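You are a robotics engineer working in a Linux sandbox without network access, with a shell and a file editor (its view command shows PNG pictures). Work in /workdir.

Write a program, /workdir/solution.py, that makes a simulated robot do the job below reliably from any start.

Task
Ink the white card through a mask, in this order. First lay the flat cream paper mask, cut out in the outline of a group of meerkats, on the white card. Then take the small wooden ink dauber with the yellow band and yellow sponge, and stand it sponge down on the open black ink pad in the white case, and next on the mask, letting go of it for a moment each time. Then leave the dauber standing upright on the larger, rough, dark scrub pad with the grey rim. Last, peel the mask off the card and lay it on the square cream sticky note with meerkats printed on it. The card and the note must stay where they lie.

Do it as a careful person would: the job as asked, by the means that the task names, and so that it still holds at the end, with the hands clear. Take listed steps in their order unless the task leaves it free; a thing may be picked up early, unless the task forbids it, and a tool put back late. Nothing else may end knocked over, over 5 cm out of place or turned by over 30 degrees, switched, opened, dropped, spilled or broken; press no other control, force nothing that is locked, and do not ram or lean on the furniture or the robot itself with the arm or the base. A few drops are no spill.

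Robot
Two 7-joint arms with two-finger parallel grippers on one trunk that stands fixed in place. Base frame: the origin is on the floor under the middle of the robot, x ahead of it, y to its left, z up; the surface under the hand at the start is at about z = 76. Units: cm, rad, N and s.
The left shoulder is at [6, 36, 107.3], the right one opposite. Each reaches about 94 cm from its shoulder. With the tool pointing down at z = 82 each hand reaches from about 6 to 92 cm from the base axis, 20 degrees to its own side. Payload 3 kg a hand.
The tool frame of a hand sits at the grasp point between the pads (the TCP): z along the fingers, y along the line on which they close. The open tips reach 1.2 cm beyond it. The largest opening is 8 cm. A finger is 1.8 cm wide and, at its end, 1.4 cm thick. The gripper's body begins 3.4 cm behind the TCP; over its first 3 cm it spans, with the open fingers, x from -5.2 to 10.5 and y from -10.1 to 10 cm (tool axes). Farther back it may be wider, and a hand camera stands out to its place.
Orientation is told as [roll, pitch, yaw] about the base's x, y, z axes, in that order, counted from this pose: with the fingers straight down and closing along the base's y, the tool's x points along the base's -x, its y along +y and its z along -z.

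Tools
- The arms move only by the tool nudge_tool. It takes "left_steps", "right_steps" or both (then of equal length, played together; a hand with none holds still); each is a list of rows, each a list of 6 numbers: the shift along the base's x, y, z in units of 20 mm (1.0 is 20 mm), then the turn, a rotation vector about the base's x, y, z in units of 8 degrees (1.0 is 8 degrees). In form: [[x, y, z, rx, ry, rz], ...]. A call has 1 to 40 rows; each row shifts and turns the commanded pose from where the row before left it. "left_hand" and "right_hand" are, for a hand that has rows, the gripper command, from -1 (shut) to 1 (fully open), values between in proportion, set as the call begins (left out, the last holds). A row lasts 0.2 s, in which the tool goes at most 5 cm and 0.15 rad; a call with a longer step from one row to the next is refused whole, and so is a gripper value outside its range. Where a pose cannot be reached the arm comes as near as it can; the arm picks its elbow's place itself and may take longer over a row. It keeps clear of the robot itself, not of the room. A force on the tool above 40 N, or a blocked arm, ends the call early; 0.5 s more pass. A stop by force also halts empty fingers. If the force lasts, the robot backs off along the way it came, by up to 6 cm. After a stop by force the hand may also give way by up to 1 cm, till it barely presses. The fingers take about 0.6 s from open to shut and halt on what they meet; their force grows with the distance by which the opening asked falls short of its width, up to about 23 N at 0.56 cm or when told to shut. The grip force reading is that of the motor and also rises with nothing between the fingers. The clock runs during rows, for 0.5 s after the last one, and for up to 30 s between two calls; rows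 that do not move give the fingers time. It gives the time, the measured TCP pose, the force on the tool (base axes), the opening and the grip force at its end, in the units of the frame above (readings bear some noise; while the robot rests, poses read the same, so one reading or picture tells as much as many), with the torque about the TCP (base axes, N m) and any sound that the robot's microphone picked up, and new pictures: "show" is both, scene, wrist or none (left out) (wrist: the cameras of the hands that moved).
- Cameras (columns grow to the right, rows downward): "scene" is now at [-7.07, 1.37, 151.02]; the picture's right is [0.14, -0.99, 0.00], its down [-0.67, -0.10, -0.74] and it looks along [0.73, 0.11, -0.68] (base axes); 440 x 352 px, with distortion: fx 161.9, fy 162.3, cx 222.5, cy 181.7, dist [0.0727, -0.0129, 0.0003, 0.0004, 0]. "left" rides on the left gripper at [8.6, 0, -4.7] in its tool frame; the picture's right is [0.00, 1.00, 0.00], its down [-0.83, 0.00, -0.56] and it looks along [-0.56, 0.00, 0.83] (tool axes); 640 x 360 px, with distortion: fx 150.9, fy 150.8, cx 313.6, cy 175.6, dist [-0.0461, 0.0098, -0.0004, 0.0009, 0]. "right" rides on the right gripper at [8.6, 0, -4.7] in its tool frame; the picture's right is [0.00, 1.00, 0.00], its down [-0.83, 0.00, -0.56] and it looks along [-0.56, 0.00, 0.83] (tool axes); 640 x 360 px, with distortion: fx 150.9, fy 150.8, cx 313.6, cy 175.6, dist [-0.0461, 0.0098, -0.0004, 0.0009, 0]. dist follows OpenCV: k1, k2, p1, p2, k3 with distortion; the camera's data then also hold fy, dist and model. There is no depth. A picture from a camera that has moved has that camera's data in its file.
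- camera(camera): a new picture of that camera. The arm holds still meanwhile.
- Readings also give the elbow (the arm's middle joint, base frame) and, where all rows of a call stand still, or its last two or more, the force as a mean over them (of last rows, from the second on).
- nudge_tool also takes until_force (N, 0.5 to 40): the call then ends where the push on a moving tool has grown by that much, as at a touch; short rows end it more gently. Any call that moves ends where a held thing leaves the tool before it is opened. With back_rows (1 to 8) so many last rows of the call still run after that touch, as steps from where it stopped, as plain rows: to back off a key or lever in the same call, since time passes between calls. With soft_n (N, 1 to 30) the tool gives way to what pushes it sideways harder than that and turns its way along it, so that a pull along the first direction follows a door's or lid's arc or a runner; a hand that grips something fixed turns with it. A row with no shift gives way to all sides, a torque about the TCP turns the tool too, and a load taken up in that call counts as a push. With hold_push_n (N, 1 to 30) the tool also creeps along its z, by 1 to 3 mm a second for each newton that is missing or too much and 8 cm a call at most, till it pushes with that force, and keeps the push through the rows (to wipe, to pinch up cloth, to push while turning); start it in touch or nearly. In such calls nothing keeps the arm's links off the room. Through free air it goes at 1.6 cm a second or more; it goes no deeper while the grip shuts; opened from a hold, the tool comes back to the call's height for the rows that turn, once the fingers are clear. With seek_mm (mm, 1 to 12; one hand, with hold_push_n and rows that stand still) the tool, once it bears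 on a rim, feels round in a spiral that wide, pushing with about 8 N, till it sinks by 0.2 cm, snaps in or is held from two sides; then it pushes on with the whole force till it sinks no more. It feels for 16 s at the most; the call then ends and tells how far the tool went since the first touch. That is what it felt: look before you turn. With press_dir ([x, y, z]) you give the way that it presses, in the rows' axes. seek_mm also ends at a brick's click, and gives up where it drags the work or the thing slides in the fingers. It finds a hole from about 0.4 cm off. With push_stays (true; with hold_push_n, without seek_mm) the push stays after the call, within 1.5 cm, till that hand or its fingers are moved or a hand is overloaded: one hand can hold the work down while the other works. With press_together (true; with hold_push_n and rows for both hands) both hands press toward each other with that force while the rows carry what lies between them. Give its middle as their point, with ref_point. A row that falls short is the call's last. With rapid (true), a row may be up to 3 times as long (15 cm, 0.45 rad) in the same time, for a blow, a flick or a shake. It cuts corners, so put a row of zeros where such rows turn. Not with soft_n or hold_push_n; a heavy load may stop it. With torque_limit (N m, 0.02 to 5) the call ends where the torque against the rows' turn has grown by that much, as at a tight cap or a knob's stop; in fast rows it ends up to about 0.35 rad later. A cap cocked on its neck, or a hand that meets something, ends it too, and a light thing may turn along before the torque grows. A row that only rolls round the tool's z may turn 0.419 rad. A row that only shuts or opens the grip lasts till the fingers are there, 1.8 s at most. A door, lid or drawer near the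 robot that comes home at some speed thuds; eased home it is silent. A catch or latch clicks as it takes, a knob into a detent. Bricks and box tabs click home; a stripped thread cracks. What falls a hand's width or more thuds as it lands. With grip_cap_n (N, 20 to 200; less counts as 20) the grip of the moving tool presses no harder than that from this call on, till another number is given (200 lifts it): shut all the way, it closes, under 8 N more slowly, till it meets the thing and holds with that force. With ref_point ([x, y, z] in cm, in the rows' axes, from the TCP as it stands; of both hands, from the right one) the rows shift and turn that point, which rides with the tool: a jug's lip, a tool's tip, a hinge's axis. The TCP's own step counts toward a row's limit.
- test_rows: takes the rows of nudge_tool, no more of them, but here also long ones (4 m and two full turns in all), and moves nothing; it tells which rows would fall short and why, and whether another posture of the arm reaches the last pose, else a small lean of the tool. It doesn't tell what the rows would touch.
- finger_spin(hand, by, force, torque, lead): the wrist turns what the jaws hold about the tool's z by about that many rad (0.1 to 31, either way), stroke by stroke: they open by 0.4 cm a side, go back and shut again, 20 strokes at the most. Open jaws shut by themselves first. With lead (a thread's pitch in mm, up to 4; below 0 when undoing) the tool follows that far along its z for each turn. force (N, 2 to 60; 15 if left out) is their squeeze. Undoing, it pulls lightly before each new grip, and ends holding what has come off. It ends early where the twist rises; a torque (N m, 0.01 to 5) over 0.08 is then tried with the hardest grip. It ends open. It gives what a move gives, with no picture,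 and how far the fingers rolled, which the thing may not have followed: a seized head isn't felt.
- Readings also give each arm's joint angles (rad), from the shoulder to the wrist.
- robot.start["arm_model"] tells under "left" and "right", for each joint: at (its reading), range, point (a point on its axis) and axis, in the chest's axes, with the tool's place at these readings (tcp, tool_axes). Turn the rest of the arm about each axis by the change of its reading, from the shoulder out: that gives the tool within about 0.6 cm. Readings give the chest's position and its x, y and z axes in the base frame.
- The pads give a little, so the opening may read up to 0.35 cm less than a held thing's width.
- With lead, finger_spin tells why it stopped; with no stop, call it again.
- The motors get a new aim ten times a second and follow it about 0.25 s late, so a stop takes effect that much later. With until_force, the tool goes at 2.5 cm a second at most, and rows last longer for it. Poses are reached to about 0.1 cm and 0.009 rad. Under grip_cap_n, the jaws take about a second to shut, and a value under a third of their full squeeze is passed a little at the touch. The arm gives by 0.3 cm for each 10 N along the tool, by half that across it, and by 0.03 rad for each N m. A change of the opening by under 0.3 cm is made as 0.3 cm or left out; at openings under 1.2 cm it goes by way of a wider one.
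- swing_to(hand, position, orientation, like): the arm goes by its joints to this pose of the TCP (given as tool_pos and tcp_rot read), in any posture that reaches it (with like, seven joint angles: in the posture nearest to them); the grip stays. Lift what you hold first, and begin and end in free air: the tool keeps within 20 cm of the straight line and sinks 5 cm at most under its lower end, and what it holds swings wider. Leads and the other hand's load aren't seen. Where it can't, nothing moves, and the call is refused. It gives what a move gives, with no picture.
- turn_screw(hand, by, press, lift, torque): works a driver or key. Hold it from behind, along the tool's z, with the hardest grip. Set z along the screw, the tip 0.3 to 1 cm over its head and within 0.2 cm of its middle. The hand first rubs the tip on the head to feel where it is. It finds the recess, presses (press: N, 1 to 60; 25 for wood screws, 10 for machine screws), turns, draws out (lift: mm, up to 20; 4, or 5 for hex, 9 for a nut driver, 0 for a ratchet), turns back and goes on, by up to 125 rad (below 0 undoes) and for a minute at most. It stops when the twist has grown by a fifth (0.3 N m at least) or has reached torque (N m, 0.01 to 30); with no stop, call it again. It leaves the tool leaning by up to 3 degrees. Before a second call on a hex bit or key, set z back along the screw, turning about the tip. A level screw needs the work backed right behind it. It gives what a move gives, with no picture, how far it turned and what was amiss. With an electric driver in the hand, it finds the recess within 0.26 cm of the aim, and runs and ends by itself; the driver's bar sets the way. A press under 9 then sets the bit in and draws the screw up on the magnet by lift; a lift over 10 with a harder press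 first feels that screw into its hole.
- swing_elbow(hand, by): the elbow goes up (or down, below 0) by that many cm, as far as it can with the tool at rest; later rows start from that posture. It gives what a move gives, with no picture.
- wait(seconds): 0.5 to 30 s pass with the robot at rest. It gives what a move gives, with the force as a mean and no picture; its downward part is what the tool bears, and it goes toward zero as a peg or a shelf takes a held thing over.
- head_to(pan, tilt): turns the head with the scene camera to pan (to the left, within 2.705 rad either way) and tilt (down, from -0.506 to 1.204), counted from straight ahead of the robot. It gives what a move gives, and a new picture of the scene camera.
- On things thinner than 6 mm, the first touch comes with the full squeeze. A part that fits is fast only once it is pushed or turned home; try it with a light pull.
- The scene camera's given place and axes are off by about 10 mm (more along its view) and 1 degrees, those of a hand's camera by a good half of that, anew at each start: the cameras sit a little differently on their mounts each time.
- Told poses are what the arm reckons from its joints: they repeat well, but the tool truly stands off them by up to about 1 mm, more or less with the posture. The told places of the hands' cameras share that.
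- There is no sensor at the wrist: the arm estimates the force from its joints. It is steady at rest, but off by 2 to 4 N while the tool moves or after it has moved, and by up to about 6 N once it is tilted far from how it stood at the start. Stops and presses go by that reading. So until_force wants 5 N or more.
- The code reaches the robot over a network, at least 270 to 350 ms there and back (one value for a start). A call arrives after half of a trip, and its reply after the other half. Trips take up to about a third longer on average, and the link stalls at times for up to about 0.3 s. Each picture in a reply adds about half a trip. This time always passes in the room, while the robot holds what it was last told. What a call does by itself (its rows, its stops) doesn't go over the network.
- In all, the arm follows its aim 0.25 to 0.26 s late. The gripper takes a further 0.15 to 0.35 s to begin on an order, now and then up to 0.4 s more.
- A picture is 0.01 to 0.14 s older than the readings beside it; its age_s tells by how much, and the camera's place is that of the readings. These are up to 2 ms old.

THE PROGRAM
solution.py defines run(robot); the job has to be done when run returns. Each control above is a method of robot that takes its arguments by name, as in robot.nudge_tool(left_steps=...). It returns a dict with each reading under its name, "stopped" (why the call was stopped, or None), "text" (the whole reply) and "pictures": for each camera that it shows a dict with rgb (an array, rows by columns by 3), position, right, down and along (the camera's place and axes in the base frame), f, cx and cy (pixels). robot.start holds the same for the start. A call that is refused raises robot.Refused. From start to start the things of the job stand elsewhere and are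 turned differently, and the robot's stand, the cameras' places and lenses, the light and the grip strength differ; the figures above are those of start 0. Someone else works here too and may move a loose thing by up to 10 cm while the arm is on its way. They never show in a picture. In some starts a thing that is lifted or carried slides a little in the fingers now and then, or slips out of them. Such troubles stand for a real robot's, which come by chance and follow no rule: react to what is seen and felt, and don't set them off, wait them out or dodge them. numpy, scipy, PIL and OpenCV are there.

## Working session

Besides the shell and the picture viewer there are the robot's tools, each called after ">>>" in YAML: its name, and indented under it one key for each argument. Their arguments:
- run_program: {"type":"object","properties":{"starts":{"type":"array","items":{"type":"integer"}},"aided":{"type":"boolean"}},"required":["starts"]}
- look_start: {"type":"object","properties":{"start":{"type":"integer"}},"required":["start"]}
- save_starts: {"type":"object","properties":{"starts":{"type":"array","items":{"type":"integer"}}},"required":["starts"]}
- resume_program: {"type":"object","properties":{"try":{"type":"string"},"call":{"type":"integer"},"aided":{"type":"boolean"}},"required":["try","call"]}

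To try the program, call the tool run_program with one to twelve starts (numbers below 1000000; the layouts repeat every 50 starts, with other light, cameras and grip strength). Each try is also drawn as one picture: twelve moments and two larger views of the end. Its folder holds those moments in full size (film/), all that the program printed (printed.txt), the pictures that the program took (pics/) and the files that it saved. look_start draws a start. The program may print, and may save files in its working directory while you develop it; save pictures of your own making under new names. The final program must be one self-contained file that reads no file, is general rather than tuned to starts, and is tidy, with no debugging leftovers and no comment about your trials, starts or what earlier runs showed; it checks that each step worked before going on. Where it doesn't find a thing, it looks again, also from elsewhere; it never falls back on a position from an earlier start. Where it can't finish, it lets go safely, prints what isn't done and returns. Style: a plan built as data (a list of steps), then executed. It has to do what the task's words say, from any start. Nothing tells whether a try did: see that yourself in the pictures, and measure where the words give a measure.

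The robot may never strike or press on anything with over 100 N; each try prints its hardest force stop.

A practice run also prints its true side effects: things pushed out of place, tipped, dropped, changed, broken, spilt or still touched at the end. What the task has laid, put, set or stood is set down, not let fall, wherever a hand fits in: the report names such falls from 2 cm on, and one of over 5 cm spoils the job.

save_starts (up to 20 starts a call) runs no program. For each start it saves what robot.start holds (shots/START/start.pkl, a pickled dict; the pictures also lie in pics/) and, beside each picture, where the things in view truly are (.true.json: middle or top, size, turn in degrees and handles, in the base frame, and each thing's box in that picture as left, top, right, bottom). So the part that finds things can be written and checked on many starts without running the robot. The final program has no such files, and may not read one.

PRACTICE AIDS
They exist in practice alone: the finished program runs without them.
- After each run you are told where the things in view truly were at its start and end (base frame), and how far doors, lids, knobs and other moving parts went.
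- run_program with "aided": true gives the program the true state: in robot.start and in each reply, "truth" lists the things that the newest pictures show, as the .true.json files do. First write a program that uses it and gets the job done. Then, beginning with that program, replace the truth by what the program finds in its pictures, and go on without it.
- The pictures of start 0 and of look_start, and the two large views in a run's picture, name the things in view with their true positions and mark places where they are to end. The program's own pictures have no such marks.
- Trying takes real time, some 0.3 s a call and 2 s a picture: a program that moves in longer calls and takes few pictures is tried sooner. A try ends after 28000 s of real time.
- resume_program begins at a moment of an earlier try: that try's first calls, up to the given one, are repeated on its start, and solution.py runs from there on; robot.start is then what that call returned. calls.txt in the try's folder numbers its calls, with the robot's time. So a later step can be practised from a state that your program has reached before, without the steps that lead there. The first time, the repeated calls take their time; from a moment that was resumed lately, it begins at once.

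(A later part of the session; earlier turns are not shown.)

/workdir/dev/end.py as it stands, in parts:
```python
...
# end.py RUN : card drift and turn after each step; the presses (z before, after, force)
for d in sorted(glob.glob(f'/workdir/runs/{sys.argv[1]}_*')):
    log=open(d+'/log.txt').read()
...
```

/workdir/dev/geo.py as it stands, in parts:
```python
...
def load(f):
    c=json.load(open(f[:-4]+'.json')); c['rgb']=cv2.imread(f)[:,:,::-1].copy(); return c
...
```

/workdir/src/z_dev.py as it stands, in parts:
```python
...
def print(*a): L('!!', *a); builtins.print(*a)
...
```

>>> run_program:
  starts: [84,106,108,113,115,116,117,118]
  aided: true

```text
start 84: the program ran to its end; ended at 576 s after 287 calls; force stops 0; side effects: none; picture: runs/092_start84/film.png
truly, at the start (base frame, cm): flat meerkat mask middle [41.4, 0.0, 76.0], its own corners [[40.0, 3.4, 76.0], [40.0, -3.4, 76.0], [43.9, -1.2, 76.0], [44.1, -0.1, 76.0]], 100% lying open; white stamped card middle [55.9, 5.6, 76.3], its own corners [[50.8, 11.9, 76.3], [50.8, -0.8, 76.3], [61.0, -0.8, 76.3], [61.0, 11.9, 76.3]], 100% lying open; yellow ink dauber middle [32.4, -6.6, 78.5], turned -81.0 degrees; black ink pad middle [69.3, -16.2, 77.7], turned -84.0 degrees; stamp scrub pad middle [24.5, 10.4, 76.6], turned -177.0 degrees; stamped sticky note middle [53.8, -9.3, 76.5], its own corners [[50.0, -5.5, 76.3], [50.0, -13.1, 76.3], [57.6, -13.0, 76.8], [57.5, -5.4, 76.8]], 100% lying open; meerkat stamp middle [69.1, 9.4, 78.3], turned -87.0 degrees; large acrylic block middle [69.8, 8.9, 77.1], turned -86.0 degrees; ink pad lid middle [69.3, -16.2, 76.7], turned -84.0 degrees; grid paper pad middle [61.7, -2.1, 76.1], turned -90.0 degrees; cream card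 middle [51.5, -46.0, 76.0], its own corners [[47.5, -41.0, 76.0], [48.1, -51.4, 76.0], [55.5, -51.0, 76.0], [54.9, -40.6, 76.0]], 100% lying open; lid of the red ink pad middle [64.7, -45.0, 77.7], turned to -0.0 degrees (shut 0.0, open 170.0); small acrylic block middle [87.0, 20.0, 76.8], turned -95.0 degrees; red ink pad middle [65.0, -45.0, 76.7], turned -90.0 degrees; long acrylic block middle [88.0, 6.0, 76.8], turned -87.0 degrees; blue cap middle [71.0, 43.0, 77.6], turned -90.0 degrees
truly, at the end (base frame, cm): flat meerkat mask middle [53.0, -9.3, 76.5], its own corners [[51.6, -6.0, 76.3], [51.8, -12.7, 76.3], [54.6, -10.4, 77.5], [54.5, -9.3, 77.5]], 100% lying open; white stamped card middle [56.0, 5.6, 76.3], its own corners [[50.9, 11.9, 76.3], [50.9, -0.8, 76.3], [61.0, -0.8, 76.3], [61.0, 11.9, 76.3]], 100% lying open; yellow ink dauber middle [24.6, 10.7, 79.9], turned -81.0 degrees; black ink pad middle [69.4, -16.2, 77.7], turned -84.0 degrees; stamp scrub pad middle [24.5, 10.4, 76.6], turned -177.0 degrees; stamped sticky note middle [53.8, -9.3, 76.5], its own corners [[50.0, -5.5, 76.3], [50.1, -13.1, 76.3], [57.6, -13.1, 76.8], [57.5, -5.5, 76.8]], 100% lying open; cream card middle [51.5, -46.0, 76.0], its own corners [[47.5, -41.0, 76.0], [48.1, -51.4, 76.0], [55.5, -51.0, 76.0], [54.9, -40.6, 76.0]], 100% lying open; lid of the red ink pad middle [64.7, -45.0, 77.7], turned to -0.0 degrees (shut 0.0, open 170.0); red ink pad middle [65.0, -45.0, 76.7], turned -90.0 degrees; blue card middle [51.0, -60.0, 76.0], its own corners [[47.7, -54.5, 76.0], [46.9, -65.0, 76.0], [54.3, -65.5, 76.0], [55.1, -55.0, 76.0]], 100% lying open; blue cap middle [71.0, 43.0, 77.6], turned -90.0 degrees; red cap middle [69.0, 50.0, 77.6], turned -90.0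 degrees; blue ink cube middle [71.0, 43.0, 76.8], turned -90.0 degrees; red ink cube middle [69.0, 50.0, 76.8], turned -90.0 degrees; lid of the blue ink pad middle [64.7, -60.0, 77.7], turned to -0.0 degrees (shut 0.0, open 170.0); blue ink pad middle [65.0, -60.0, 76.7], turned -90.0 degrees
truly, parts that move: lid of the red ink pad turns from 0 (shut) to 170 (open) degrees: -0 at the start, -0 to -0 on the way, -0 at the end; lid of the blue ink pad turns from 0 (shut) to 170 (open) degrees: -0 at the start, -0 to -0 on the way, -0 at the end

start 106: the program ran to its end; ended at 728 s after 349 calls; force stops 2, the hardest at 40 N; side effects: none; picture: runs/092_start106/film.png
truly, at the start (base frame, cm): flat meerkat mask middle [41.4, 0.0, 76.0], its own corners [[40.0, 3.4, 76.0], [40.0, -3.4, 76.0], [43.9, -1.2, 76.0], [44.1, -0.1, 76.0]], 100% lying open; white stamped card middle [55.9, 5.6, 76.3], its own corners [[50.8, 11.9, 76.3], [50.8, -0.8, 76.3], [61.0, -0.8, 76.3], [61.0, 11.9, 76.3]], 100% lying open; yellow ink dauber middle [33.5, 6.6, 78.5], turned -94.0 degrees; black ink pad middle [69.3, -16.2, 77.7], turned -84.0 degrees; stamp scrub pad middle [43.1, 42.2, 76.7], turned -157.0 degrees; stamped sticky note middle [53.8, -9.3, 76.5], its own corners [[50.0, -5.5, 76.3], [50.0, -13.1, 76.3], [57.6, -13.0, 76.8], [57.5, -5.4, 76.8]], 100% lying open; blue cap middle [71.0, 43.0, 77.6], turned -90.0 degrees; blue ink cube middle [71.0, 43.0, 76.8], turned -90.0 degrees; red cap middle [69.0, 50.0, 77.6], turned -90.0 degrees; red ink cube middle [69.0, 50.0, 76.8], turned -90.0 degrees; ink pad lid middle [69.3, -16.2, 76.7], turned -84.0 degrees; meerkat stamp middle [69.1, 9.4, 78.3], turned -87.0 degrees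; large acrylic block middle [69.8, 8.9, 77.1], turned -86.0 degrees; grid paper pad middle [61.7, -2.1, 76.1], turned -90.0 degrees; disc magnet middle [54.0, 63.6, 77.4], turned -90.0 degrees; disc magnet middle [51.3, 63.6, 77.4], turned -90.0 degrees
truly, at the end (base frame, cm): flat meerkat mask middle [53.4, -9.6, 76.5], its own corners [[52.2, -6.1, 76.3], [52.0, -12.9, 76.3], [54.3, -10.7, 77.7], [54.4, -9.6, 77.6]], 100% lying open; white stamped card middle [56.9, 5.7, 76.3], its own corners [[51.1, 11.4, 76.3], [52.5, -1.2, 76.3], [62.6, 0.0, 76.3], [61.2, 12.6, 76.3]], 100% lying open; yellow ink dauber middle [43.2, 42.4, 79.9], turned -99.0 degrees; black ink pad middle [69.5, -16.1, 77.7], turned -84.0 degrees; stamp scrub pad middle [43.1, 42.2, 76.7], turned -157.0 degrees; stamped sticky note middle [53.8, -9.3, 76.5], its own corners [[50.0, -5.5, 76.3], [50.1, -13.1, 76.3], [57.6, -13.1, 76.8], [57.5, -5.5, 76.8]], 100% lying open; cream card middle [51.5, -46.0, 76.0], its own corners [[47.5, -41.0, 76.0], [48.1, -51.4, 76.0], [55.5, -51.0, 76.0], [54.9, -40.6, 76.0]], 100% lying open; lid of the red ink pad middle [64.7, -45.0, 77.7], turned to -0.0 degrees (shut 0.0, open 170.0); red ink pad middle [65.0, -45.0, 76.7], turned -90.0 degrees; blue card middle [51.0, -60.0, 76.0], its own corners [[47.7, -54.5, 76.0], [46.9, -65.0, 76.0], [54.3, -65.5, 76.0], [55.1, -55.0, 76.0]], 100% lying open; blue cap middle [71.0, 43.0, 77.6], turned -90.0 degrees; red cap middle [69.0, 50.0, 77.6], turned -90.0 degrees; blue ink cube middle [71.0, 43.0, 76.8], turned -90.0 degrees; red ink cube middle [69.0, 50.0, 76.8], turned -90.0 degrees; lid of the blue ink pad middle [64.7, -60.0, 77.7], turned to -0.0 degrees (shut 0.0, open 170.0); blue ink pad middle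 [65.0, -60.0, 76.7], turned -90.0 degrees
truly, parts that move: lid of the red ink pad turns from 0 (shut) to 170 (open) degrees: -0 at the start, -0 to -0 on the way, -0 at the end; lid of the blue ink pad turns from 0 (shut) to 170 (open) degrees: -0 at the start, -0 to -0 on the way, -0 at the end
lay the mask on the card: the right hand was stopped in row 4 (left hand): the force on the tool passed its limit at 40 N (the readings are from after the stop); the commanded pose is now the measured one
leave the dauber on the scrub pad: the left hand was stopped in row 3 (left hand): the force on the tool passed its limit at 40 N (the readings are from after the stop); the commanded pose is now the measured one

start 108: the program ran to its end; ended at 622 s after 313 calls; force stops 0; side effects: none; picture: runs/092_start108/film.png
truly, at the start (base frame, cm): flat meerkat mask middle [41.4, 0.0, 76.0], its own corners [[40.0, 3.4, 76.0], [40.0, -3.4, 76.0], [43.9, -1.2, 76.0], [44.1, -0.1, 76.0]], 100% lying open; white stamped card middle [55.9, 5.5, 76.3], its own corners [[50.8, 11.9, 76.3], [50.8, -0.8, 76.3], [61.0, -0.8, 76.3], [61.0, 11.9, 76.3]], 100% lying open; yellow ink dauber middle [31.1, -10.2, 78.5], turned -77.0 degrees; black ink pad middle [69.3, -16.2, 77.7], turned -84.0 degrees; stamp scrub pad middle [39.8, 38.3, 76.7], turned 17.0 degrees; stamped sticky note middle [53.8, -9.3, 76.5], its own corners [[50.0, -5.5, 76.3], [50.0, -13.1, 76.3], [57.6, -13.1, 76.8], [57.5, -5.5, 76.8]], 100% lying open; ink pad lid middle [69.3, -16.2, 76.7], turned -84.0 degrees; lid of the red ink pad middle [64.7, -45.0, 77.7], turned to -0.0 degrees (shut 0.0, open 170.0); red ink pad middle [65.0, -45.0, 76.7], turned -90.0 degrees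; meerkat stamp middle [69.1, 9.4, 78.3], turned -87.0 degrees; cream card middle [51.5, -46.0, 76.0], its own corners [[47.5, -41.0, 76.0], [48.1, -51.4, 76.0], [55.5, -51.1, 76.0], [54.9, -40.6, 76.0]], 100% lying open; blue cap middle [71.0, 43.0, 77.6], turned -90.0 degrees; blue ink cube middle [71.0, 43.0, 76.8], turned -90.0 degrees; large acrylic block middle [69.8, 8.9, 77.1], turned -86.0 degrees; grid paper pad middle [61.7, -2.1, 76.1], turned -90.0 degrees; wooden sun stamp middle [82.5, -42.0, 77.2], turned -86.0 degrees
truly, at the end (base frame, cm): flat meerkat mask middle [53.6, -9.3, 76.5], its own corners [[52.3, -6.0, 76.3], [52.4, -12.7, 76.3], [54.8, -10.5, 77.2], [54.7, -9.4, 77.3]], 100% lying open; white stamped card middle [59.3, 4.9, 76.3], its own corners [[51.6, 7.6, 76.3], [58.4, -3.1, 76.3], [67.0, 2.3, 76.3], [60.2, 13.0, 76.3]], 100% lying open; yellow ink dauber middle [40.0, 39.1, 79.9], turned -86.0 degrees; black ink pad middle [69.4, -16.1, 77.7], turned -84.0 degrees; stamp scrub pad middle [39.8, 38.3, 76.7], turned 17.0 degrees; stamped sticky note middle [53.9, -9.3, 76.3], its own corners [[50.0, -5.5, 76.3], [50.1, -13.1, 76.3], [57.6, -13.1, 76.3], [57.6, -5.5, 76.3]], 100% lying open; cream card middle [51.5, -46.0, 76.0], its own corners [[47.5, -41.0, 76.0], [48.1, -51.4, 76.0], [55.5, -51.1, 76.0], [54.9, -40.6, 76.0]], 100% lying open; lid of the red ink pad middle [64.7, -45.0, 77.7], turned to -0.0 degrees (shut 0.0, open 170.0); red ink pad middle [65.0, -45.0, 76.7], turned -90.0 degrees; blue card middle [51.0, -60.0, 76.0], its own corners [[47.7, -54.5, 76.0], [46.9, -65.0, 76.0], [54.3, -65.5, 76.0], [55.0, -55.0, 76.0]], 100% lying open; blue cap middle [71.0, 43.0, 77.6], turned -90.0 degrees; red cap middle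 [69.0, 50.0, 77.6], turned -90.0 degrees; blue ink cube middle [71.0, 43.0, 76.8], turned -90.0 degrees; red ink cube middle [69.0, 50.0, 76.8], turned -90.0 degrees; lid of the blue ink pad middle [64.7, -60.0, 77.7], turned to -0.0 degrees (shut 0.0, open 170.0); blue ink pad middle [65.0, -60.0, 76.7], turned -90.0 degrees
truly, parts that move: lid of the red ink pad turns from 0 (shut) to 170 (open) degrees: -0 at the start, -0 to -0 on the way, -0 at the end; lid of the blue ink pad turns from 0 (shut) to 170 (open) degrees: -0 at the start, -0 to -0 on the way, -0 at the end

start 113: the program ran to its end; ended at 511 s after 256 calls; force stops 0; side effects: none; picture: runs/092_start113/film.png
truly, at the start (base frame, cm): flat meerkat mask middle [46.4, 0.0, 76.0], its own corners [[45.0, 3.4, 76.0], [45.0, -3.4, 76.0], [48.9, -1.2, 76.0], [49.1, -0.1, 76.0]], 100% lying open; white stamped card middle [60.9, 5.5, 76.3], its own corners [[55.8, 11.9, 76.3], [55.8, -0.8, 76.3], [66.0, -0.8, 76.3], [66.0, 11.9, 76.3]], 100% lying open; yellow ink dauber middle [25.4, -13.6, 78.5], turned -64.0 degrees; black ink pad middle [74.3, -16.2, 77.7], turned -84.0 degrees; stamp scrub pad middle [57.4, 29.6, 76.7], turned -179.0 degrees; stamped sticky note middle [58.8, -9.3, 76.5], its own corners [[55.0, -5.5, 76.3], [55.0, -13.1, 76.3], [62.6, -13.1, 76.8], [62.5, -5.5, 76.8]], 100% lying open; grid paper pad middle [66.7, -2.1, 76.1], turned -90.0 degrees; ink pad lid middle [74.3, -16.2, 76.7], turned -84.0 degrees; meerkat stamp middle [74.1, 9.4, 78.3], turned -87.0 degrees; large acrylic block middle [74.8, 8.9, 77.1], turned -86.0 degrees; blue cap middle [76.0, 43.0, 77.6], turned -90.0 degrees; blue ink cube middle [76.0, 43.0, 76.8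], turned -90.0 degrees; cream card middle [56.5, -46.0, 76.0], its own corners [[52.5, -41.0, 76.0], [53.1, -51.4, 76.0], [60.5, -51.1, 76.0], [59.9, -40.6, 76.0]], 100% lying open; red cap middle [74.0, 50.0, 77.6], turned -90.0 degrees; lid of the red ink pad middle [69.7, -45.0, 77.7], turned to -0.0 degrees (shut 0.0, open 170.0); red ink cube middle [74.0, 50.0, 76.8], turned -90.0 degrees
truly, at the end (base frame, cm): flat meerkat mask middle [58.3, -9.5, 76.5], its own corners [[56.8, -6.2, 76.3], [57.2, -12.9, 76.3], [59.6, -10.6, 77.6], [59.5, -9.5, 77.6]], 100% lying open; white stamped card middle [61.1, 5.5, 76.3], its own corners [[56.0, 11.9, 76.3], [56.1, -0.8, 76.3], [66.2, -0.8, 76.3], [66.1, 11.9, 76.3]], 100% lying open; yellow ink dauber middle [57.4, 29.7, 79.9], turned -63.0 degrees; black ink pad middle [74.4, -16.2, 77.7], turned -84.0 degrees; stamp scrub pad middle [57.4, 29.6, 76.7], turned -179.0 degrees; stamped sticky note middle [58.8, -9.3, 76.3], its own corners [[55.0, -5.5, 76.3], [55.1, -13.1, 76.3], [62.6, -13.1, 76.3], [62.6, -5.5, 76.3]], 100% lying open; cream card middle [56.5, -46.0, 76.0], its own corners [[52.5, -41.0, 76.0], [53.1, -51.4, 76.0], [60.5, -51.1, 76.0], [59.9, -40.6, 76.0]], 100% lying open; blue card middle [56.0, -60.0, 76.0], its own corners [[52.7, -54.5, 76.0], [51.9, -65.0, 76.0], [59.3, -65.5, 76.0], [60.0, -55.0, 76.0]], 100% lying open; lid of the red ink pad middle [69.7, -45.0, 77.7], turned to -0.0 degrees (shut 0.0, open 170.0); red ink pad middle [70.0, -45.0, 76.7], turned -90.0 degrees; red cap middle [74.0, 50.0, 77.6], turned -90.0 degrees; blue cap middle [76.0, 43.0, 77.6], turned -90.0 degrees; red ink cube middle [74.0, 50.0, 76.8], turned -90.0 degrees; blue ink cube middle [76.0, 43.0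, 76.8], turned -90.0 degrees; lid of the blue ink pad middle [69.7, -60.0, 77.7], turned to -0.0 degrees (shut 0.0, open 170.0); blue ink pad middle [70.0, -60.0, 76.7], turned -90.0 degrees
truly, parts that move: lid of the red ink pad turns from 0 (shut) to 170 (open) degrees: -0 at the start, -0 to -0 on the way, -0 at the end; lid of the blue ink pad turns from 0 (shut) to 170 (open) degrees: -0 at the start, -0 to -0 on the way, -0 at the end

start 115: the program ran to its end; ended at 673 s after 331 calls; force stops 1, the hardest at 40 N; side effects: none; picture: runs/092_start115/film.png
truly, at the start (base frame, cm): flat meerkat mask middle [41.4, -5.0, 76.0], its own corners [[40.0, -1.6, 76.0], [40.0, -8.4, 76.0], [43.9, -6.2, 76.0], [44.1, -5.1, 76.0]], 100% lying open; white stamped card middle [55.9, 0.5, 76.3], its own corners [[50.8, 6.9, 76.3], [50.8, -5.8, 76.3], [61.0, -5.8, 76.3], [61.0, 6.9, 76.3]], 100% lying open; yellow ink dauber middle [38.6, -39.5, 78.5], turned -46.0 degrees; black ink pad middle [69.3, -21.2, 77.7], turned -84.0 degrees; stamp scrub pad middle [44.2, 29.9, 76.7], turned 103.0 degrees; stamped sticky note middle [53.8, -14.3, 76.5], its own corners [[50.0, -10.5, 76.3], [50.0, -18.1, 76.3], [57.6, -18.1, 76.8], [57.5, -10.5, 76.8]], 100% lying open; meerkat stamp middle [69.1, 4.4, 78.3], turned -87.0 degrees; large acrylic block middle [69.8, 3.9, 77.1], turned -86.0 degrees; grid paper pad middle [61.7, -7.1, 76.1], turned -90.0 degrees; small acrylic block middle [87.0, 15.0, 76.8], turned -95.0 degrees; long acrylic block middle [88.0, 1.0, 76.8], turned -87.0 degrees; ink pad lid middle [69.3, -21.2, 76.7], turned -84.0 degrees; cream card middle [51.5, -51.0, 76.0], its own corners [[47.5, -46.0, 76.0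], [48.1, -56.4, 76.0], [55.5, -56.1, 76.0], [54.9, -45.6, 76.0]], 100% lying open; blue cap middle [71.0, 38.0, 77.6], turned -90.0 degrees; blue ink cube middle [71.0, 38.0, 76.8], turned -90.0 degrees; lid of the red ink pad middle [64.7, -50.0, 77.7], turned to -0.0 degrees (shut 0.0, open 170.0)
truly, at the end (base frame, cm): flat meerkat mask middle [53.1, -14.5, 76.5], its own corners [[51.8, -11.1, 76.3], [51.7, -17.8, 76.3], [54.5, -15.7, 77.4], [54.5, -14.6, 77.5]], 100% lying open; white stamped card middle [56.5, 0.3, 76.3], its own corners [[50.8, 6.1, 76.3], [52.1, -6.5, 76.3], [62.2, -5.5, 76.3], [61.0, 7.1, 76.3]], 100% lying open; yellow ink dauber middle [44.2, 30.0, 79.9], turned -43.0 degrees; black ink pad middle [69.5, -21.1, 77.7], turned -84.0 degrees; stamp scrub pad middle [44.2, 29.9, 76.7], turned 103.0 degrees; stamped sticky note middle [53.8, -14.3, 76.5], its own corners [[50.0, -10.5, 76.3], [50.1, -18.1, 76.3], [57.6, -18.1, 76.8], [57.6, -10.5, 76.8]], 100% lying open; cream card middle [51.5, -51.0, 76.0], its own corners [[47.5, -46.0, 76.0], [48.1, -56.4, 76.0], [55.5, -56.1, 76.0], [54.9, -45.6, 76.0]], 100% lying open; disc magnet middle [51.3, 58.6, 77.4], turned -90.0 degrees; disc magnet middle [54.0, 58.6, 77.4], turned -90.0 degrees; lid of the red ink pad middle [64.7, -50.0, 77.7], turned to -0.0 degrees (shut 0.0, open 170.0); red ink pad middle [65.0, -50.0, 76.7], turned -90.0 degrees; red cap middle [69.0, 45.0, 77.6], turned -90.0 degrees; red ink cube middle [69.0, 45.0, 76.8], turned -90.0 degrees; blue cap middle [71.0, 38.0, 77.6], turned -90.0 degrees; blue ink cube middle [71.0, 38.0, 76.8], turned -90.0 degrees; blue card middle [51.0, -65.0, 76.0], its own corners [[47.7, -59.5, 76.0], [46.9, -70.0, 76.0],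 [54.3, -70.5, 76.0], [55.0, -60.0, 76.0]], 100% lying open
truly, parts that move: lid of the red ink pad turns from 0 (shut) to 170 (open) degrees: -0 at the start, -0 to -0 on the way, -0 at the end; lid of the blue ink pad turns from 0 (shut) to 170 (open) degrees: -0 at the start, -0 to -0 on the way, -0 at the end
stand the dauber on the mask: the right hand was stopped in row 6 (right hand): the force on the tool passed its limit at 40 N (the readings are from after the stop); the commanded pose is now the measured one

start 116: the program ran to its end; ended at 659 s after 318 calls; force stops 1, the hardest at 40 N; side effects: none; picture: runs/092_start116/film.png
truly, at the start (base frame, cm): flat meerkat mask middle [41.4, 0.0, 76.0], its own corners [[40.0, 3.4, 76.0], [40.0, -3.4, 76.0], [43.9, -1.2, 76.0], [44.1, -0.1, 76.0]], 100% lying open; white stamped card middle [55.9, 5.6, 76.3], its own corners [[50.8, 11.9, 76.3], [50.8, -0.8, 76.3], [61.0, -0.8, 76.3], [61.0, 11.9, 76.3]], 100% lying open; yellow ink dauber middle [33.1, -10.8, 78.5], turned -74.0 degrees; black ink pad middle [69.3, -16.2, 77.7], turned -84.0 degrees; stamp scrub pad middle [40.8, 28.4, 76.7], turned 86.0 degrees; stamped sticky note middle [53.8, -9.3, 76.5], its own corners [[50.0, -5.5, 76.3], [50.0, -13.1, 76.3], [57.6, -13.0, 76.8], [57.5, -5.4, 76.8]], 100% lying open; meerkat stamp middle [69.1, 9.4, 78.3], turned -87.0 degrees; large acrylic block middle [69.8, 8.9, 77.1], turned -86.0 degrees; lid of the red ink pad middle [64.7, -45.0, 77.7], turned to -0.0 degrees (shut 0.0, open 170.0); grid paper pad middle [61.7, -2.1, 76.1], turned -90.0 degrees; ink pad lid middle [69.3, -16.2, 76.7], turned -84.0 degrees; cream card middle [51.5, -46.0, 76.0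], its own corners [[47.5, -41.0, 76.0], [48.1, -51.4, 76.0], [55.5, -51.0, 76.0], [54.9, -40.6, 76.0]], 100% lying open; red ink pad middle [65.0, -45.0, 76.7], turned -90.0 degrees; blue cap middle [71.0, 43.0, 77.6], turned -90.0 degrees; blue ink cube middle [71.0, 43.0, 76.8], turned -90.0 degrees; small acrylic block middle [87.0, 20.0, 76.8], turned -95.0 degrees
truly, at the end (base frame, cm): flat meerkat mask middle [53.2, -9.5, 76.5], its own corners [[51.6, -6.2, 76.3], [52.1, -13.0, 76.3], [54.6, -10.6, 77.5], [54.5, -9.5, 77.5]], 100% lying open; white stamped card middle [56.0, 5.3, 76.3], its own corners [[50.8, 11.6, 76.3], [51.1, -1.1, 76.3], [61.3, -0.9, 76.3], [61.0, 11.8, 76.3]], 100% lying open; yellow ink dauber middle [40.9, 28.7, 79.9], turned -81.0 degrees; black ink pad middle [69.4, -16.2, 77.7], turned -84.0 degrees; stamp scrub pad middle [40.8, 28.4, 76.7], turned 85.0 degrees; stamped sticky note middle [53.8, -9.3, 76.3], its own corners [[50.0, -5.5, 76.3], [50.1, -13.1, 76.3], [57.6, -13.1, 76.3], [57.6, -5.5, 76.3]], 100% lying open; cream card middle [51.5, -46.0, 76.0], its own corners [[47.5, -41.0, 76.0], [48.1, -51.4, 76.0], [55.5, -51.0, 76.0], [54.9, -40.6, 76.0]], 100% lying open; lid of the red ink pad middle [64.7, -45.0, 77.7], turned to -0.0 degrees (shut 0.0, open 170.0); red ink pad middle [65.0, -45.0, 76.7], turned -90.0 degrees; blue card middle [51.0, -60.0, 76.0], its own corners [[47.7, -54.5, 76.0], [46.9, -65.0, 76.0], [54.3, -65.5, 76.0], [55.1, -55.0, 76.0]], 100% lying open; blue cap middle [71.0, 43.0, 77.6], turned -90.0 degrees; red cap middle [69.0, 50.0, 77.6], turned -90.0 degrees; blue ink cube middle [71.0, 43.0, 76.8], turned -90.0 degrees; red ink cube middle [69.0, 50.0, 76.8], turned -90.0 degrees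; lid of the blue ink pad middle [64.7, -60.0, 77.7], turned to -0.0 degrees (shut 0.0, open 170.0); blue ink pad middle [65.0, -60.0, 76.7], turned -90.0 degrees
truly, parts that move: lid of the red ink pad turns from 0 (shut) to 170 (open) degrees: -0 at the start, -0 to -0 on the way, -0 at the end; lid of the blue ink pad turns from 0 (shut) to 170 (open) degrees: -0 at the start, -0 to -0 on the way, -0 at the end
leave the dauber on the scrub pad: the left hand was stopped in row 2 (left hand): the force on the tool passed its limit at 40 N (the readings are from after the stop); the commanded pose is now the measured one

start 117: the program ran to its end; ended at 786 s after 377 calls; force stops 1, the hardest at 43 N; side effects: card was pushed out of place; picture: runs/092_start117/film.png
truly, at the start (base frame, cm): flat meerkat mask middle [41.4, 5.0, 76.0], its own corners [[40.0, 8.4, 76.0], [40.0, 1.6, 76.0], [43.9, 3.8, 76.0], [44.1, 4.9, 76.0]], 100% lying open; white stamped card middle [55.9, 10.5, 76.3], its own corners [[50.8, 16.9, 76.3], [50.8, 4.2, 76.3], [61.0, 4.2, 76.3], [61.0, 16.9, 76.3]], 100% lying open; yellow ink dauber middle [29.0, -28.8, 78.5], turned 145.0 degrees; black ink pad middle [69.3, -11.2, 77.7], turned -84.0 degrees; stamp scrub pad middle [33.2, 36.9, 76.7], turned -49.0 degrees; stamped sticky note middle [53.8, -4.3, 76.5], its own corners [[50.0, -0.5, 76.3], [50.0, -8.1, 76.3], [57.6, -8.1, 76.8], [57.5, -0.5, 76.8]], 100% lying open; lid of the red ink pad middle [64.7, -40.0, 77.7], turned to -0.0 degrees (shut 0.0, open 170.0); red ink pad middle [65.0, -40.0, 76.7], turned -90.0 degrees; ink pad lid middle [69.3, -11.2, 76.7], turned -84.0 degrees; cream card middle [51.5, -41.0, 76.0], its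 own corners [[47.5, -36.0, 76.0], [48.1, -46.4, 76.0], [55.5, -46.1, 76.0], [54.9, -35.6, 76.0]], 100% lying open; wooden sun stamp middle [82.5, -37.0, 77.2], turned -86.0 degrees; meerkat stamp middle [69.1, 14.4, 78.3], turned -87.0 degrees; birthday cling stamp middle [87.5, -18.0, 76.2], turned -88.0 degrees; wooden tree stamp middle [82.5, -44.8, 77.2], turned -96.0 degrees; lid of the blue ink pad middle [64.7, -55.0, 77.7], turned to -0.0 degrees (shut 0.0, open 170.0); grid paper pad middle [61.7, 2.9, 76.1], turned -90.0 degrees
truly, at the end (base frame, cm): flat meerkat mask middle [53.1, -4.4, 76.5], its own corners [[51.6, -1.0, 76.3], [51.9, -7.8, 76.3], [54.7, -5.5, 77.5], [54.6, -4.4, 77.4]], 100% lying open; white stamped card middle [61.8, 10.7, 76.3], its own corners [[53.8, 9.9, 76.3], [64.4, 3.0, 76.3], [69.9, 11.6, 76.3], [59.2, 18.4, 76.3]], 100% lying open; yellow ink dauber middle [33.6, 46.7, 79.9], turned 35.0 degrees; black ink pad middle [69.4, -11.2, 77.7], turned -84.0 degrees; stamp scrub pad middle [33.6, 46.6, 76.7], turned -48.0 degrees; stamped sticky note middle [53.8, -4.3, 76.5], its own corners [[50.0, -0.5, 76.3], [50.1, -8.1, 76.3], [57.6, -8.1, 76.8], [57.5, -0.5, 76.8]], 100% lying open; cream card middle [51.5, -41.0, 76.0], its own corners [[47.5, -36.0, 76.0], [48.1, -46.4, 76.0], [55.5, -46.1, 76.0], [54.9, -35.6, 76.0]], 100% lying open; blue card middle [51.0, -55.0, 76.0], its own corners [[47.7, -49.5, 76.0], [46.9, -60.0, 76.0], [54.3, -60.5, 76.0], [55.0, -50.0, 76.0]], 100% lying open; lid of the red ink pad middle [64.7, -40.0, 77.7], turned to -0.0 degrees (shut 0.0, open 170.0); red ink pad middle [65.0, -40.0, 76.7], turned -90.0 degrees; lid of the blue ink pad middle [64.7, -55.0, 77.7], turned to -0.0 degrees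 (shut 0.0, open 170.0); blue ink pad middle [65.0, -55.0, 76.7], turned -90.0 degrees; blue cap middle [71.0, 48.0, 77.6], turned -90.0 degrees; blue ink cube middle [71.0, 48.0, 76.8], turned -90.0 degrees; red cap middle [69.0, 55.0, 77.6], turned -90.0 degrees; red ink cube middle [69.0, 55.0, 76.8], turned -90.0 degrees
truly, parts that move: lid of the red ink pad turns from 0 (shut) to 170 (open) degrees: -0 at the start, -0 to -0 on the way, -0 at the end; lid of the blue ink pad turns from 0 (shut) to 170 (open) degrees: -0 at the start, -0 to -0 on the way, -0 at the end
leave the dauber on the scrub pad: the left hand was stopped in row 12 (left hand): the force on the tool passed its limit at 43 N (the readings are from after the stop); the commanded pose is now the measured one

start 118: the program ran to its end; ended at 525 s after 266 calls; force stops 0; side effects: none; picture: runs/092_start118/film.png
truly, at the start (base frame, cm): flat meerkat mask middle [41.4, -5.0, 76.0], its own corners [[40.0, -1.6, 76.0], [40.0, -8.4, 76.0], [43.9, -6.2, 76.0], [44.1, -5.1, 76.0]], 100% lying open; white stamped card middle [55.9, 0.5, 76.3], its own corners [[50.8, 6.9, 76.3], [50.8, -5.8, 76.3], [61.0, -5.8, 76.3], [61.0, 6.9, 76.3]], 100% lying open; yellow ink dauber middle [22.2, -3.9, 78.5], turned 123.0 degrees; black ink pad middle [69.3, -21.2, 77.7], turned -84.0 degrees; stamp scrub pad middle [34.1, 21.8, 76.7], turned -61.0 degrees; stamped sticky note middle [53.8, -14.3, 76.5], its own corners [[50.0, -10.5, 76.3], [50.0, -18.1, 76.3], [57.6, -18.1, 76.8], [57.5, -10.5, 76.8]], 100% lying open; meerkat stamp middle [69.1, 4.4, 78.3], turned -87.0 degrees; large acrylic block middle [69.8, 3.9, 77.1], turned -86.0 degrees; blue cap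 middle [71.0, 38.0, 77.6], turned -90.0 degrees; blue ink cube middle [71.0, 38.0, 76.8], turned -90.0 degrees; ink pad lid middle [69.3, -21.2, 76.7], turned -84.0 degrees; grid paper pad middle [61.7, -7.1, 76.1], turned -90.0 degrees; red cap middle [69.0, 45.0, 77.6], turned -90.0 degrees; red ink cube middle [69.0, 45.0, 76.8], turned -90.0 degrees; cream card middle [51.5, -51.0, 76.0], its own corners [[47.5, -46.0, 76.0], [48.1, -56.4, 76.0], [55.5, -56.1, 76.0], [54.9, -45.6, 76.0]], 100% lying open; lid of the red ink pad middle [64.7, -50.0, 77.7], turned to -0.0 degrees (shut 0.0, open 170.0)
truly, at the end (base frame, cm): flat meerkat mask middle [53.3, -14.5, 76.5], its own corners [[51.9, -11.1, 76.3], [52.1, -17.9, 76.3], [54.7, -15.6, 77.6], [54.6, -14.5, 77.6]], 100% lying open; white stamped card middle [56.0, 0.5, 76.3], its own corners [[50.9, 6.9, 76.3], [51.0, -5.8, 76.3], [61.2, -5.8, 76.3], [61.1, 6.9, 76.3]], 100% lying open; yellow ink dauber middle [34.2, 22.1, 79.9], turned 117.0 degrees; black ink pad middle [69.4, -21.2, 77.7], turned -84.0 degrees; stamp scrub pad middle [34.1, 21.8, 76.7], turned -61.0 degrees; stamped sticky note middle [53.8, -14.3, 76.3], its own corners [[50.0, -10.5, 76.3], [50.1, -18.1, 76.3], [57.6, -18.1, 76.3], [57.6, -10.5, 76.3]], 100% lying open; cream card middle [51.5, -51.0, 76.0], its own corners [[47.5, -46.0, 76.0], [48.1, -56.4, 76.0], [55.5, -56.1, 76.0], [54.9, -45.6, 76.0]], 100% lying open; lid of the red ink pad middle [64.7, -50.0, 77.7], turned to -0.0 degrees (shut 0.0, open 170.0); red ink pad middle [65.0, -50.0, 76.7], turned -90.0 degrees; red cap middle [69.0, 45.0, 77.6], turned -90.0 degrees; red ink cube middle [69.0, 45.0, 76.8], turned -90.0 degrees; blue cap middle [71.0, 38.0,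 77.6], turned -90.0 degrees; blue ink cube middle [71.0, 38.0, 76.8], turned -90.0 degrees; blue card middle [51.0, -65.0, 76.0], its own corners [[47.7, -59.5, 76.0], [46.9, -70.0, 76.0], [54.3, -70.5, 76.0], [55.0, -60.0, 76.0]], 100% lying open; ink pad lid middle [69.3, -21.2, 76.7], turned -84.0 degrees; stamping press middle [60.5, 65.0, 77.3], turned -90.0 degrees
truly, parts that move: lid of the red ink pad turns from 0 (shut) to 170 (open) degrees: -0 at the start, -0 to -0 on the way, -0 at the end; lid of the stamping press turns from 0 (shut) to 112 (open) degrees: 112 at the start, 112 to 112 on the way, 112 at the end; lid of the blue ink pad turns from 0 (shut) to 170 (open) degrees: -0 at the start, -0 to -0 on the way, -0 at the end
```

```bash
cd /workdir; cat dev/drift.py | head -30; python3 dev/drift.py 092 2>&1 | cut -c1-200; for s in 106 115 116 117; do echo "# $s"; grep -B2 'limit at 4' runs/092_start$s/log.txt | grep '^  \.' | cut -c1-112; done
```

```text
import sys,glob,pickle,math,numpy as np
# drift.py RUN,RUN : note and card drift between first and last sight (aided runs)
def ang(t):
    c=np.array(t['own_corners']).reshape(-1,3); d=c[0]-c[1]; return math.degrees(math.atan2(d[1],d[0]))
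for run in sys.argv[1].split(','):
  for d in sorted(glob.glob(f'/workdir/runs/{run}_*')):
    try: R=pickle.load(open(d+'/rec.pkl','rb'))
    except Exception: continue
    out=[]
    for k in ('white card','sticky note'):
        T=[r['truth'][k] for r in R if r['truth'].get(k)]
        if not T: continue
        out.append('%s %.2f/%.0f'%(k[-4:],np.linalg.norm(np.subtract(T[-1]['centre'],T[0]['centre'])[:2]),ang(T[-1])-ang(T[0])))
    print(d[-12:],*out)
092_start106 card 1.00/6 note 0.00/1
092_start108 card 3.45/32 note 0.10/1
092_start113 card 0.20/0 note 0.00/1
092_start115 card 0.63/6 note 0.00/1
092_start116 card 0.32/1 note 0.00/1
092_start117 card 5.90/57 note 0.00/1
092_start118 card 0.10/0 note 0.00/1
/092_start84 card 0.10/0 note 0.00/1
# 106
  .87 t182 r4 [55.70,3.58,84.21] [0.002,0.002,1.557] F[-1,-0,-2] w0.11 g20 q[0.5,0.6,0.2,1.9,-0.2,0.7,-0.8] e[26
  .88 t183 r2 [55.77,3.56,81.61] [0.000,0.000,1.548] F[-0,1,-1] w0.11 g19 q[0.5,0.6,0.2,1.9,-0.2,0.6,-0.8] e[27,
  .89 t185 r4 [55.79,3.57,80.18] [0.000,0.000,1.547] F[0,1,0] w0.11 g20 q[0.5,0.7,0.2,1.9,-0.2,0.6,-0.8] e[28,-2
  .92 t190 l5 [61.10,10.91,84.32] [-0.065,0.829,1.522] F[1,2,-0] w1.21 g0 q[0.1,0.5,0.2,2.1,1.3,0.7,0.8] e[28,31
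  .93 t194 l14 [41.99,38.10,100.02] [-0.002,0.002,-0.009] F[2,-2,1] w1.21 g0 q[-0.0,-0.5,-0.1,2.8,-0.0,0.9,-0.0]
  .250 t519 l2 [43.26,42.41,82.06] [0.002,-0.002,-1.578] F[1,0,0] w1.36 g24 q[0.1,0.1,-0.2,2.8,0.1,0.3,-1.8] e[1
  .251 t523 l22 [43.31,42.36,80.35] [0.002,-0.002,-1.578] F[-1,2,0] w1.36 g24 q[0.1,0.2,-0.2,2.8,0.2,0.2,-1.9] e
  .252 t524 l16 [43.31,42.36,80.21] [0.000,-0.002,-1.578] F[0,0,-1] w1.25 g24 q[0.1,0.2,-0.2,2.8,0.2,0.2,-1.9] e
# 115
  .157 t322 r3 [54.81,-1.24,80.89] [0.000,0.002,1.565] F[-1,-1,-1] w1.38 g43 q[0.9,0.6,-0.2,2.0,0.2,0.6,-1.1] e[
  .158 t326 r22 [54.80,-1.24,79.30] [0.002,0.002,1.565] F[-0,-1,2] w1.38 g42 q[0.9,0.6,-0.2,2.0,0.2,0.6,-1.1] e[
  .159 t328 r16 [54.82,-1.28,79.01] [0.002,0.002,1.565] F[-1,-1,5] w1.24 g43 q[0.8,0.6,-0.2,2.0,0.2,0.5,-1.1] e[
  .162 t333 l5 [61.05,6.31,84.19] [-0.065,0.834,1.524] F[0,1,-1] w1.17 g0 q[0.2,0.6,0.1,2.0,1.3,0.7,0.8] e[29,29
  .163 t336 l14 [42.04,37.88,99.99] [0.005,0.004,-0.007] F[1,-1,-2] w1.17 g0 q[0.0,-0.5,-0.1,2.8,-0.1,0.9,-0.0] 
# 116
  .222 t461 l22 [40.90,28.45,80.22] [0.004,0.002,-1.574] F[-1,2,-0] w1.25 g30 q[0.4,0.1,-0.1,2.8,0.1,0.2,-1.4] e
  .223 t466 l16 [40.92,28.44,80.22] [0.004,0.002,-1.574] F[-5,3,12] w1.25 g29 q[0.4,0.1,-0.1,2.8,0.1,0.2,-1.4] e
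  .224 t467 l2 [40.89,28.46,80.22] [0.004,0.003,-1.574] F[0,2,-1] w1.25 g29 q[0.4,0.1,-0.1,2.8,0.1,0.2,-1.4] e[1
# 117
  .244 t510 l2 [33.47,46.87,81.83] [0.000,0.002,-1.573] F[-0,1,0] w1.34 g34 q[0.4,-0.1,-0.8,3.0,-0.3,0.2,-1.7] e
  .245 t514 l22 [33.50,46.81,80.26] [0.000,0.002,-1.573] F[1,0,0] w1.29 g34 q[0.4,0.1,-0.7,3.0,0.4,0.1,-2.2] e[1
  .246 t517 l16 [33.47,46.83,80.13] [0.003,0.000,-1.574] F[-0,-2,4] w1.26 g34 q[0.4,0.1,-0.6,3.0,0.5,0.1,-2.3] e
```

```bash
cd /workdir; cat > dev/when.py <<'EOF'
import sys,glob,pickle,math,numpy as np
# when.py RUN : looks between which the card moved
def ang(t):
    c=np.array(t['own_corners']).reshape(-1,3); d=c[0]-c[1]; return math.degrees(math.atan2(d[1],d[0]))
for d in sorted(glob.glob(f'/workdir/runs/{sys.argv[1]}_*')):
    R=[r for r in pickle.load(open(d+'/rec.pkl','rb')) if r['truth'].get('white card')]
    out=[]
    for p,q in zip(R,R[1:]):
        a,b=p['truth']['white card'],q['truth']['white card']; m=np.abs(np.subtract(a['own_corners'],b['own_corners'])).max()
        if m>float(sys.argv[2]) : out.append('%d-%d: %.1f/%.0f'%(p['n'],q['n'],m,ang(b)-ang(a)))
    print(d.split('/')[-1],out, [l[3:].strip()[:22] for l in open(d+'/log.txt') if l.startswith('==')][2:6] if out else '')
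EOF
python3 dev/when.py 092 0.25
```

```text
092_start106 ['80-104: 1.5/6'] ['147 stand the dauber o', '175 stand the dauber o', '223 leave the dauber o', '287 lay the mask on th']
092_start108 ['184-204: 7.5/32'] ['130 stand the dauber o', '157 stand the dauber o', '204 leave the dauber o', '246 lay the mask on th']
092_start113 [] 
092_start115 ['149-173: 1.2/5'] ['92 stand the dauber on', '124 stand the dauber o', '216 leave the dauber o', '262 lay the mask on th']
092_start116 ['274-284: 0.4/1'] ['110 stand the dauber o', '138 stand the dauber o', '185 leave the dauber o', '260 lay the mask on th']
092_start117 ['64-83: 1.7/8', '147-168: 12.0/50'] ['83 stand the dauber on', '120 stand the dauber o', '168 leave the dauber o', '300 lay the mask on th']
092_start118 [] 
092_start84 [] 
```

```bash
cd /workdir; p(){ echo "# $1"; awk -v a=$2 -v b=$3 '/^  \./{n=substr($1,2)+0; if(n>=a&&n<=b)print}' runs/092_start$1/log.txt | sed 's/ q\[.*e\[[^]]*\]//' | cut -c1-135; }; p 108 185 200; p 117 148 166; p 117 65 80;  p 106 81 91
```

```text
# 108
  .185 t365 r2 [55.64,7.03,84.15] [0.000,0.005,1.571] F[1,-3,0] w1.36 g30  
  .186 t367 r5 [52.63,-3.76,84.85] [0.000,0.004,1.571] F[0,-2,-0] w1.36 g31  
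  .187 t370 l14 [60.89,11.04,84.11] [-0.061,0.831,1.524] F[-2,1,1] w1.15 g0  
  .188 t372 l4 [60.79,11.13,78.90] [-0.064,0.832,1.520] F[-2,1,2] w1.15 g0  
  .189 t377 l33 [60.72,11.14,77.98] [-0.061,0.831,1.522] F[-2,0,4] w1.15 g0 STOP stopped in row 20 (left hand): the force on the tool c
  .190 t379 l6 [60.73,11.14,77.96] [-0.061,0.833,1.524] F[-2,1,6] w1.15 g0  
  .191 t381 r4 [55.32,3.62,84.26] [-0.002,0.000,1.571] F[1,-1,-0] w1.36 g31  
  .192 t382 r3 [55.33,3.63,80.92] [-0.004,-0.002,1.571] F[0,-4,-1] w1.36 g31  
  .193 t386 r22 [55.30,3.71,79.21] [-0.004,-0.002,1.571] F[0,-2,0] w1.36 g30 STOP stopped in row 18 (right hand): the force on the tool
  .194 t390 r16 [55.30,3.79,79.14] [0.002,-0.005,1.573] F[-3,-2,11] w1.33 g31  
  .195 t392 r2 [55.29,3.74,79.15] [0.003,-0.004,1.573] F[-2,-2,7] w1.33 g31  
  .196 t394 r4 [55.24,3.74,79.15] [0.004,-0.002,1.573] F[0,-2,-0] w2.13 g0  
  .197 t396 r4 [55.23,3.73,79.16] [0.004,-0.002,1.573] F[0,-2,-0] w4.51 g0  
  .198 t398 r4 [55.28,3.63,81.88] [0.004,-0.002,1.571] F[1,-2,-1] w4.51 g0  
  .199 t399 r2 [55.31,3.66,84.76] [0.004,-0.002,1.571] F[-1,-3,0] w4.51 g0  
  .200 t401 r4 [52.73,-3.78,84.92] [0.004,-0.003,1.573] F[0,-2,0] w4.51 g0  
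# 117
  .148 t309 r2 [55.23,12.24,84.17] [-0.005,-0.005,1.573] F[0,-1,-1] w1.33 g34  
  .149 t311 r5 [54.70,0.72,84.88] [-0.007,0.000,1.573] F[1,1,0] w1.33 g34  
  .150 t314 l14 [60.91,16.43,84.15] [-0.056,0.829,1.532] F[2,-0,2] w1.26 g0  
  .151 t316 l4 [60.78,16.39,78.85] [-0.056,0.829,1.531] F[0,-1,2] w1.26 g0  
  .152 t321 l33 [60.77,16.44,77.96] [-0.054,0.829,1.532] F[-2,-0,5] w1.26 g0 STOP stopped in row 19 (left hand): the force on the tool 
  .153 t323 l6 [60.77,16.43,77.94] [-0.054,0.829,1.532] F[-2,0,6] w1.26 g1  
  .154 t325 r4 [54.94,8.85,84.19] [-0.007,0.002,1.573] F[2,-1,-1] w1.31 g34  
  .155 t326 r3 [54.89,8.92,80.73] [0.004,-0.005,1.573] F[1,-3,2] w1.31 g34  
  .156 t331 r22 [54.91,8.99,79.14] [0.005,-0.005,1.571] F[0,-3,2] w1.29 g35 STOP stopped in row 18 (right hand): the force on the tool 
  .157 t335 r16 [54.85,9.07,79.06] [0.003,-0.009,1.572] F[-3,-3,10] w1.29 g34  
  .158 t336 r2 [54.92,9.01,79.07] [0.003,-0.007,1.572] F[-1,-3,5] w1.29 g34  
  .159 t339 r4 [54.91,9.01,79.09] [0.005,-0.005,1.570] F[1,-2,-1] w2.09 g0  
  .160 t341 r4 [54.90,9.01,79.10] [0.005,-0.005,1.570] F[1,-2,-1] w4.49 g0  
  .161 t342 r3 [54.94,8.86,81.76] [0.005,-0.005,1.570] F[2,-1,-3] w4.49 g0  
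  .162 t344 r2 [54.88,9.02,82.03] [0.004,-0.005,1.570] F[2,-1,-3] w4.49 g0  
  .163 t345 r2 [54.92,8.99,84.86] [0.004,-0.005,1.570] F[2,2,-2] w4.49 g0  
  .164 t347 r5 [54.64,0.72,84.76] [0.004,-0.007,1.573] F[-1,1,0] w4.49 g0  
  .165 t348 l5 [60.76,16.48,84.11] [-0.056,0.827,1.532] F[-1,0,2] w1.26 g0  
  .166 t352 l14 [42.01,38.05,99.98] [0.005,0.004,-0.005] F[-1,1,0] w1.26 g0  
# 117
  .65 t134 r6 [52.55,1.53,84.78] [-0.007,0.000,1.572] F[-0,1,-0] w0.07 g28  
  .66 t138 l14 [60.78,16.29,84.13] [-0.048,0.833,1.532] F[1,-1,4] w1.26 g0  
  .67 t140 l4 [60.91,16.29,78.94] [-0.064,0.831,1.525] F[-1,-2,2] w1.26 g0  
  .68 t145 l33 [60.89,16.31,77.95] [-0.063,0.829,1.527] F[1,-1,4] w1.24 g0 STOP stopped in row 20 (left hand): the force on the tool ch
  .69 t147 l6 [60.85,16.33,77.95] [-0.063,0.829,1.527] F[2,-1,5] w1.24 g0  
  .70 t149 r4 [55.61,8.76,84.19] [0.002,-0.002,1.552] F[1,-1,-2] w0.09 g29  
  .71 t150 r2 [55.52,8.82,81.67] [0.002,-0.002,1.553] F[0,0,1] w0.09 g29  
  .72 t152 r4 [55.71,8.76,80.12] [0.002,-0.002,1.552] F[-0,0,-1] w0.09 g29  
  .73 t155 r12 [57.14,8.81,77.97] [0.002,-0.002,1.552] F[0,-0,1] w0.09 g29  
  .74 t157 r4 [57.12,8.82,77.96] [0.000,0.007,1.552] F[0,-1,-0] w0.36 g0  
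  .75 t159 r4 [57.11,8.81,77.97] [0.000,0.007,1.552] F[0,-1,-0] w0.90 g0  
  .76 t161 r4 [57.10,8.81,77.97] [0.000,0.007,1.552] F[0,-1,-0] w2.99 g0  
  .77 t162 r4 [57.10,8.78,83.15] [0.000,0.007,1.552] F[1,1,-2] w2.99 g0  
  .78 t164 r5 [52.63,1.49,84.91] [0.000,0.007,1.552] F[3,1,-1] w2.99 g0  
  .79 t166 l5 [60.82,16.33,84.00] [-0.065,0.829,1.529] F[2,-0,2] w1.26 g0  
  .80 t170 l14 [42.04,38.03,99.97] [0.003,-0.002,-0.003] F[-0,-0,0] w1.26 g0  
# 106
  .81 t166 r2 [55.94,8.52,84.12] [-0.002,-0.002,1.573] F[-0,1,-1] w0.11 g19  
  .82 t168 r6 [52.76,-3.70,84.87] [-0.003,-0.004,1.572] F[-1,1,-0] w0.11 g20  
  .83 t172 l14 [61.24,11.19,84.15] [-0.051,0.830,1.534] F[-2,2,-1] w1.21 g0  
  .84 t173 l4 [60.95,11.02,78.93] [-0.066,0.827,1.518] F[-1,2,-0] w1.21 g0  
  .85 t178 l33 [60.98,11.07,77.87] [-0.066,0.825,1.520] F[-2,3,2] w1.21 g0 STOP stopped in row 19 (left hand): the force on the tool ch
  .86 t180 l6 [61.02,11.04,77.83] [-0.066,0.828,1.519] F[-1,2,7] w1.21 g0  
  .87 t182 r4 [55.70,3.58,84.21] [0.002,0.002,1.557] F[-1,-0,-2] w0.11 g20  
  .88 t183 r2 [55.77,3.56,81.61] [0.000,0.000,1.548] F[-0,1,-1] w0.11 g19  
  .89 t185 r4 [55.79,3.57,80.18] [0.000,0.000,1.547] F[0,1,0] w0.11 g20 STOP stopped in row 4 (left hand): the force on the tool passed
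  .90 t187 r3 [55.70,3.56,83.20] [0.000,0.000,1.547] F[-0,1,-1] w0.11 g20  
  .91 t188 r4 [52.81,-3.65,84.88] [-0.002,-0.002,1.548] F[-1,2,-0] w0.11 g20  
```

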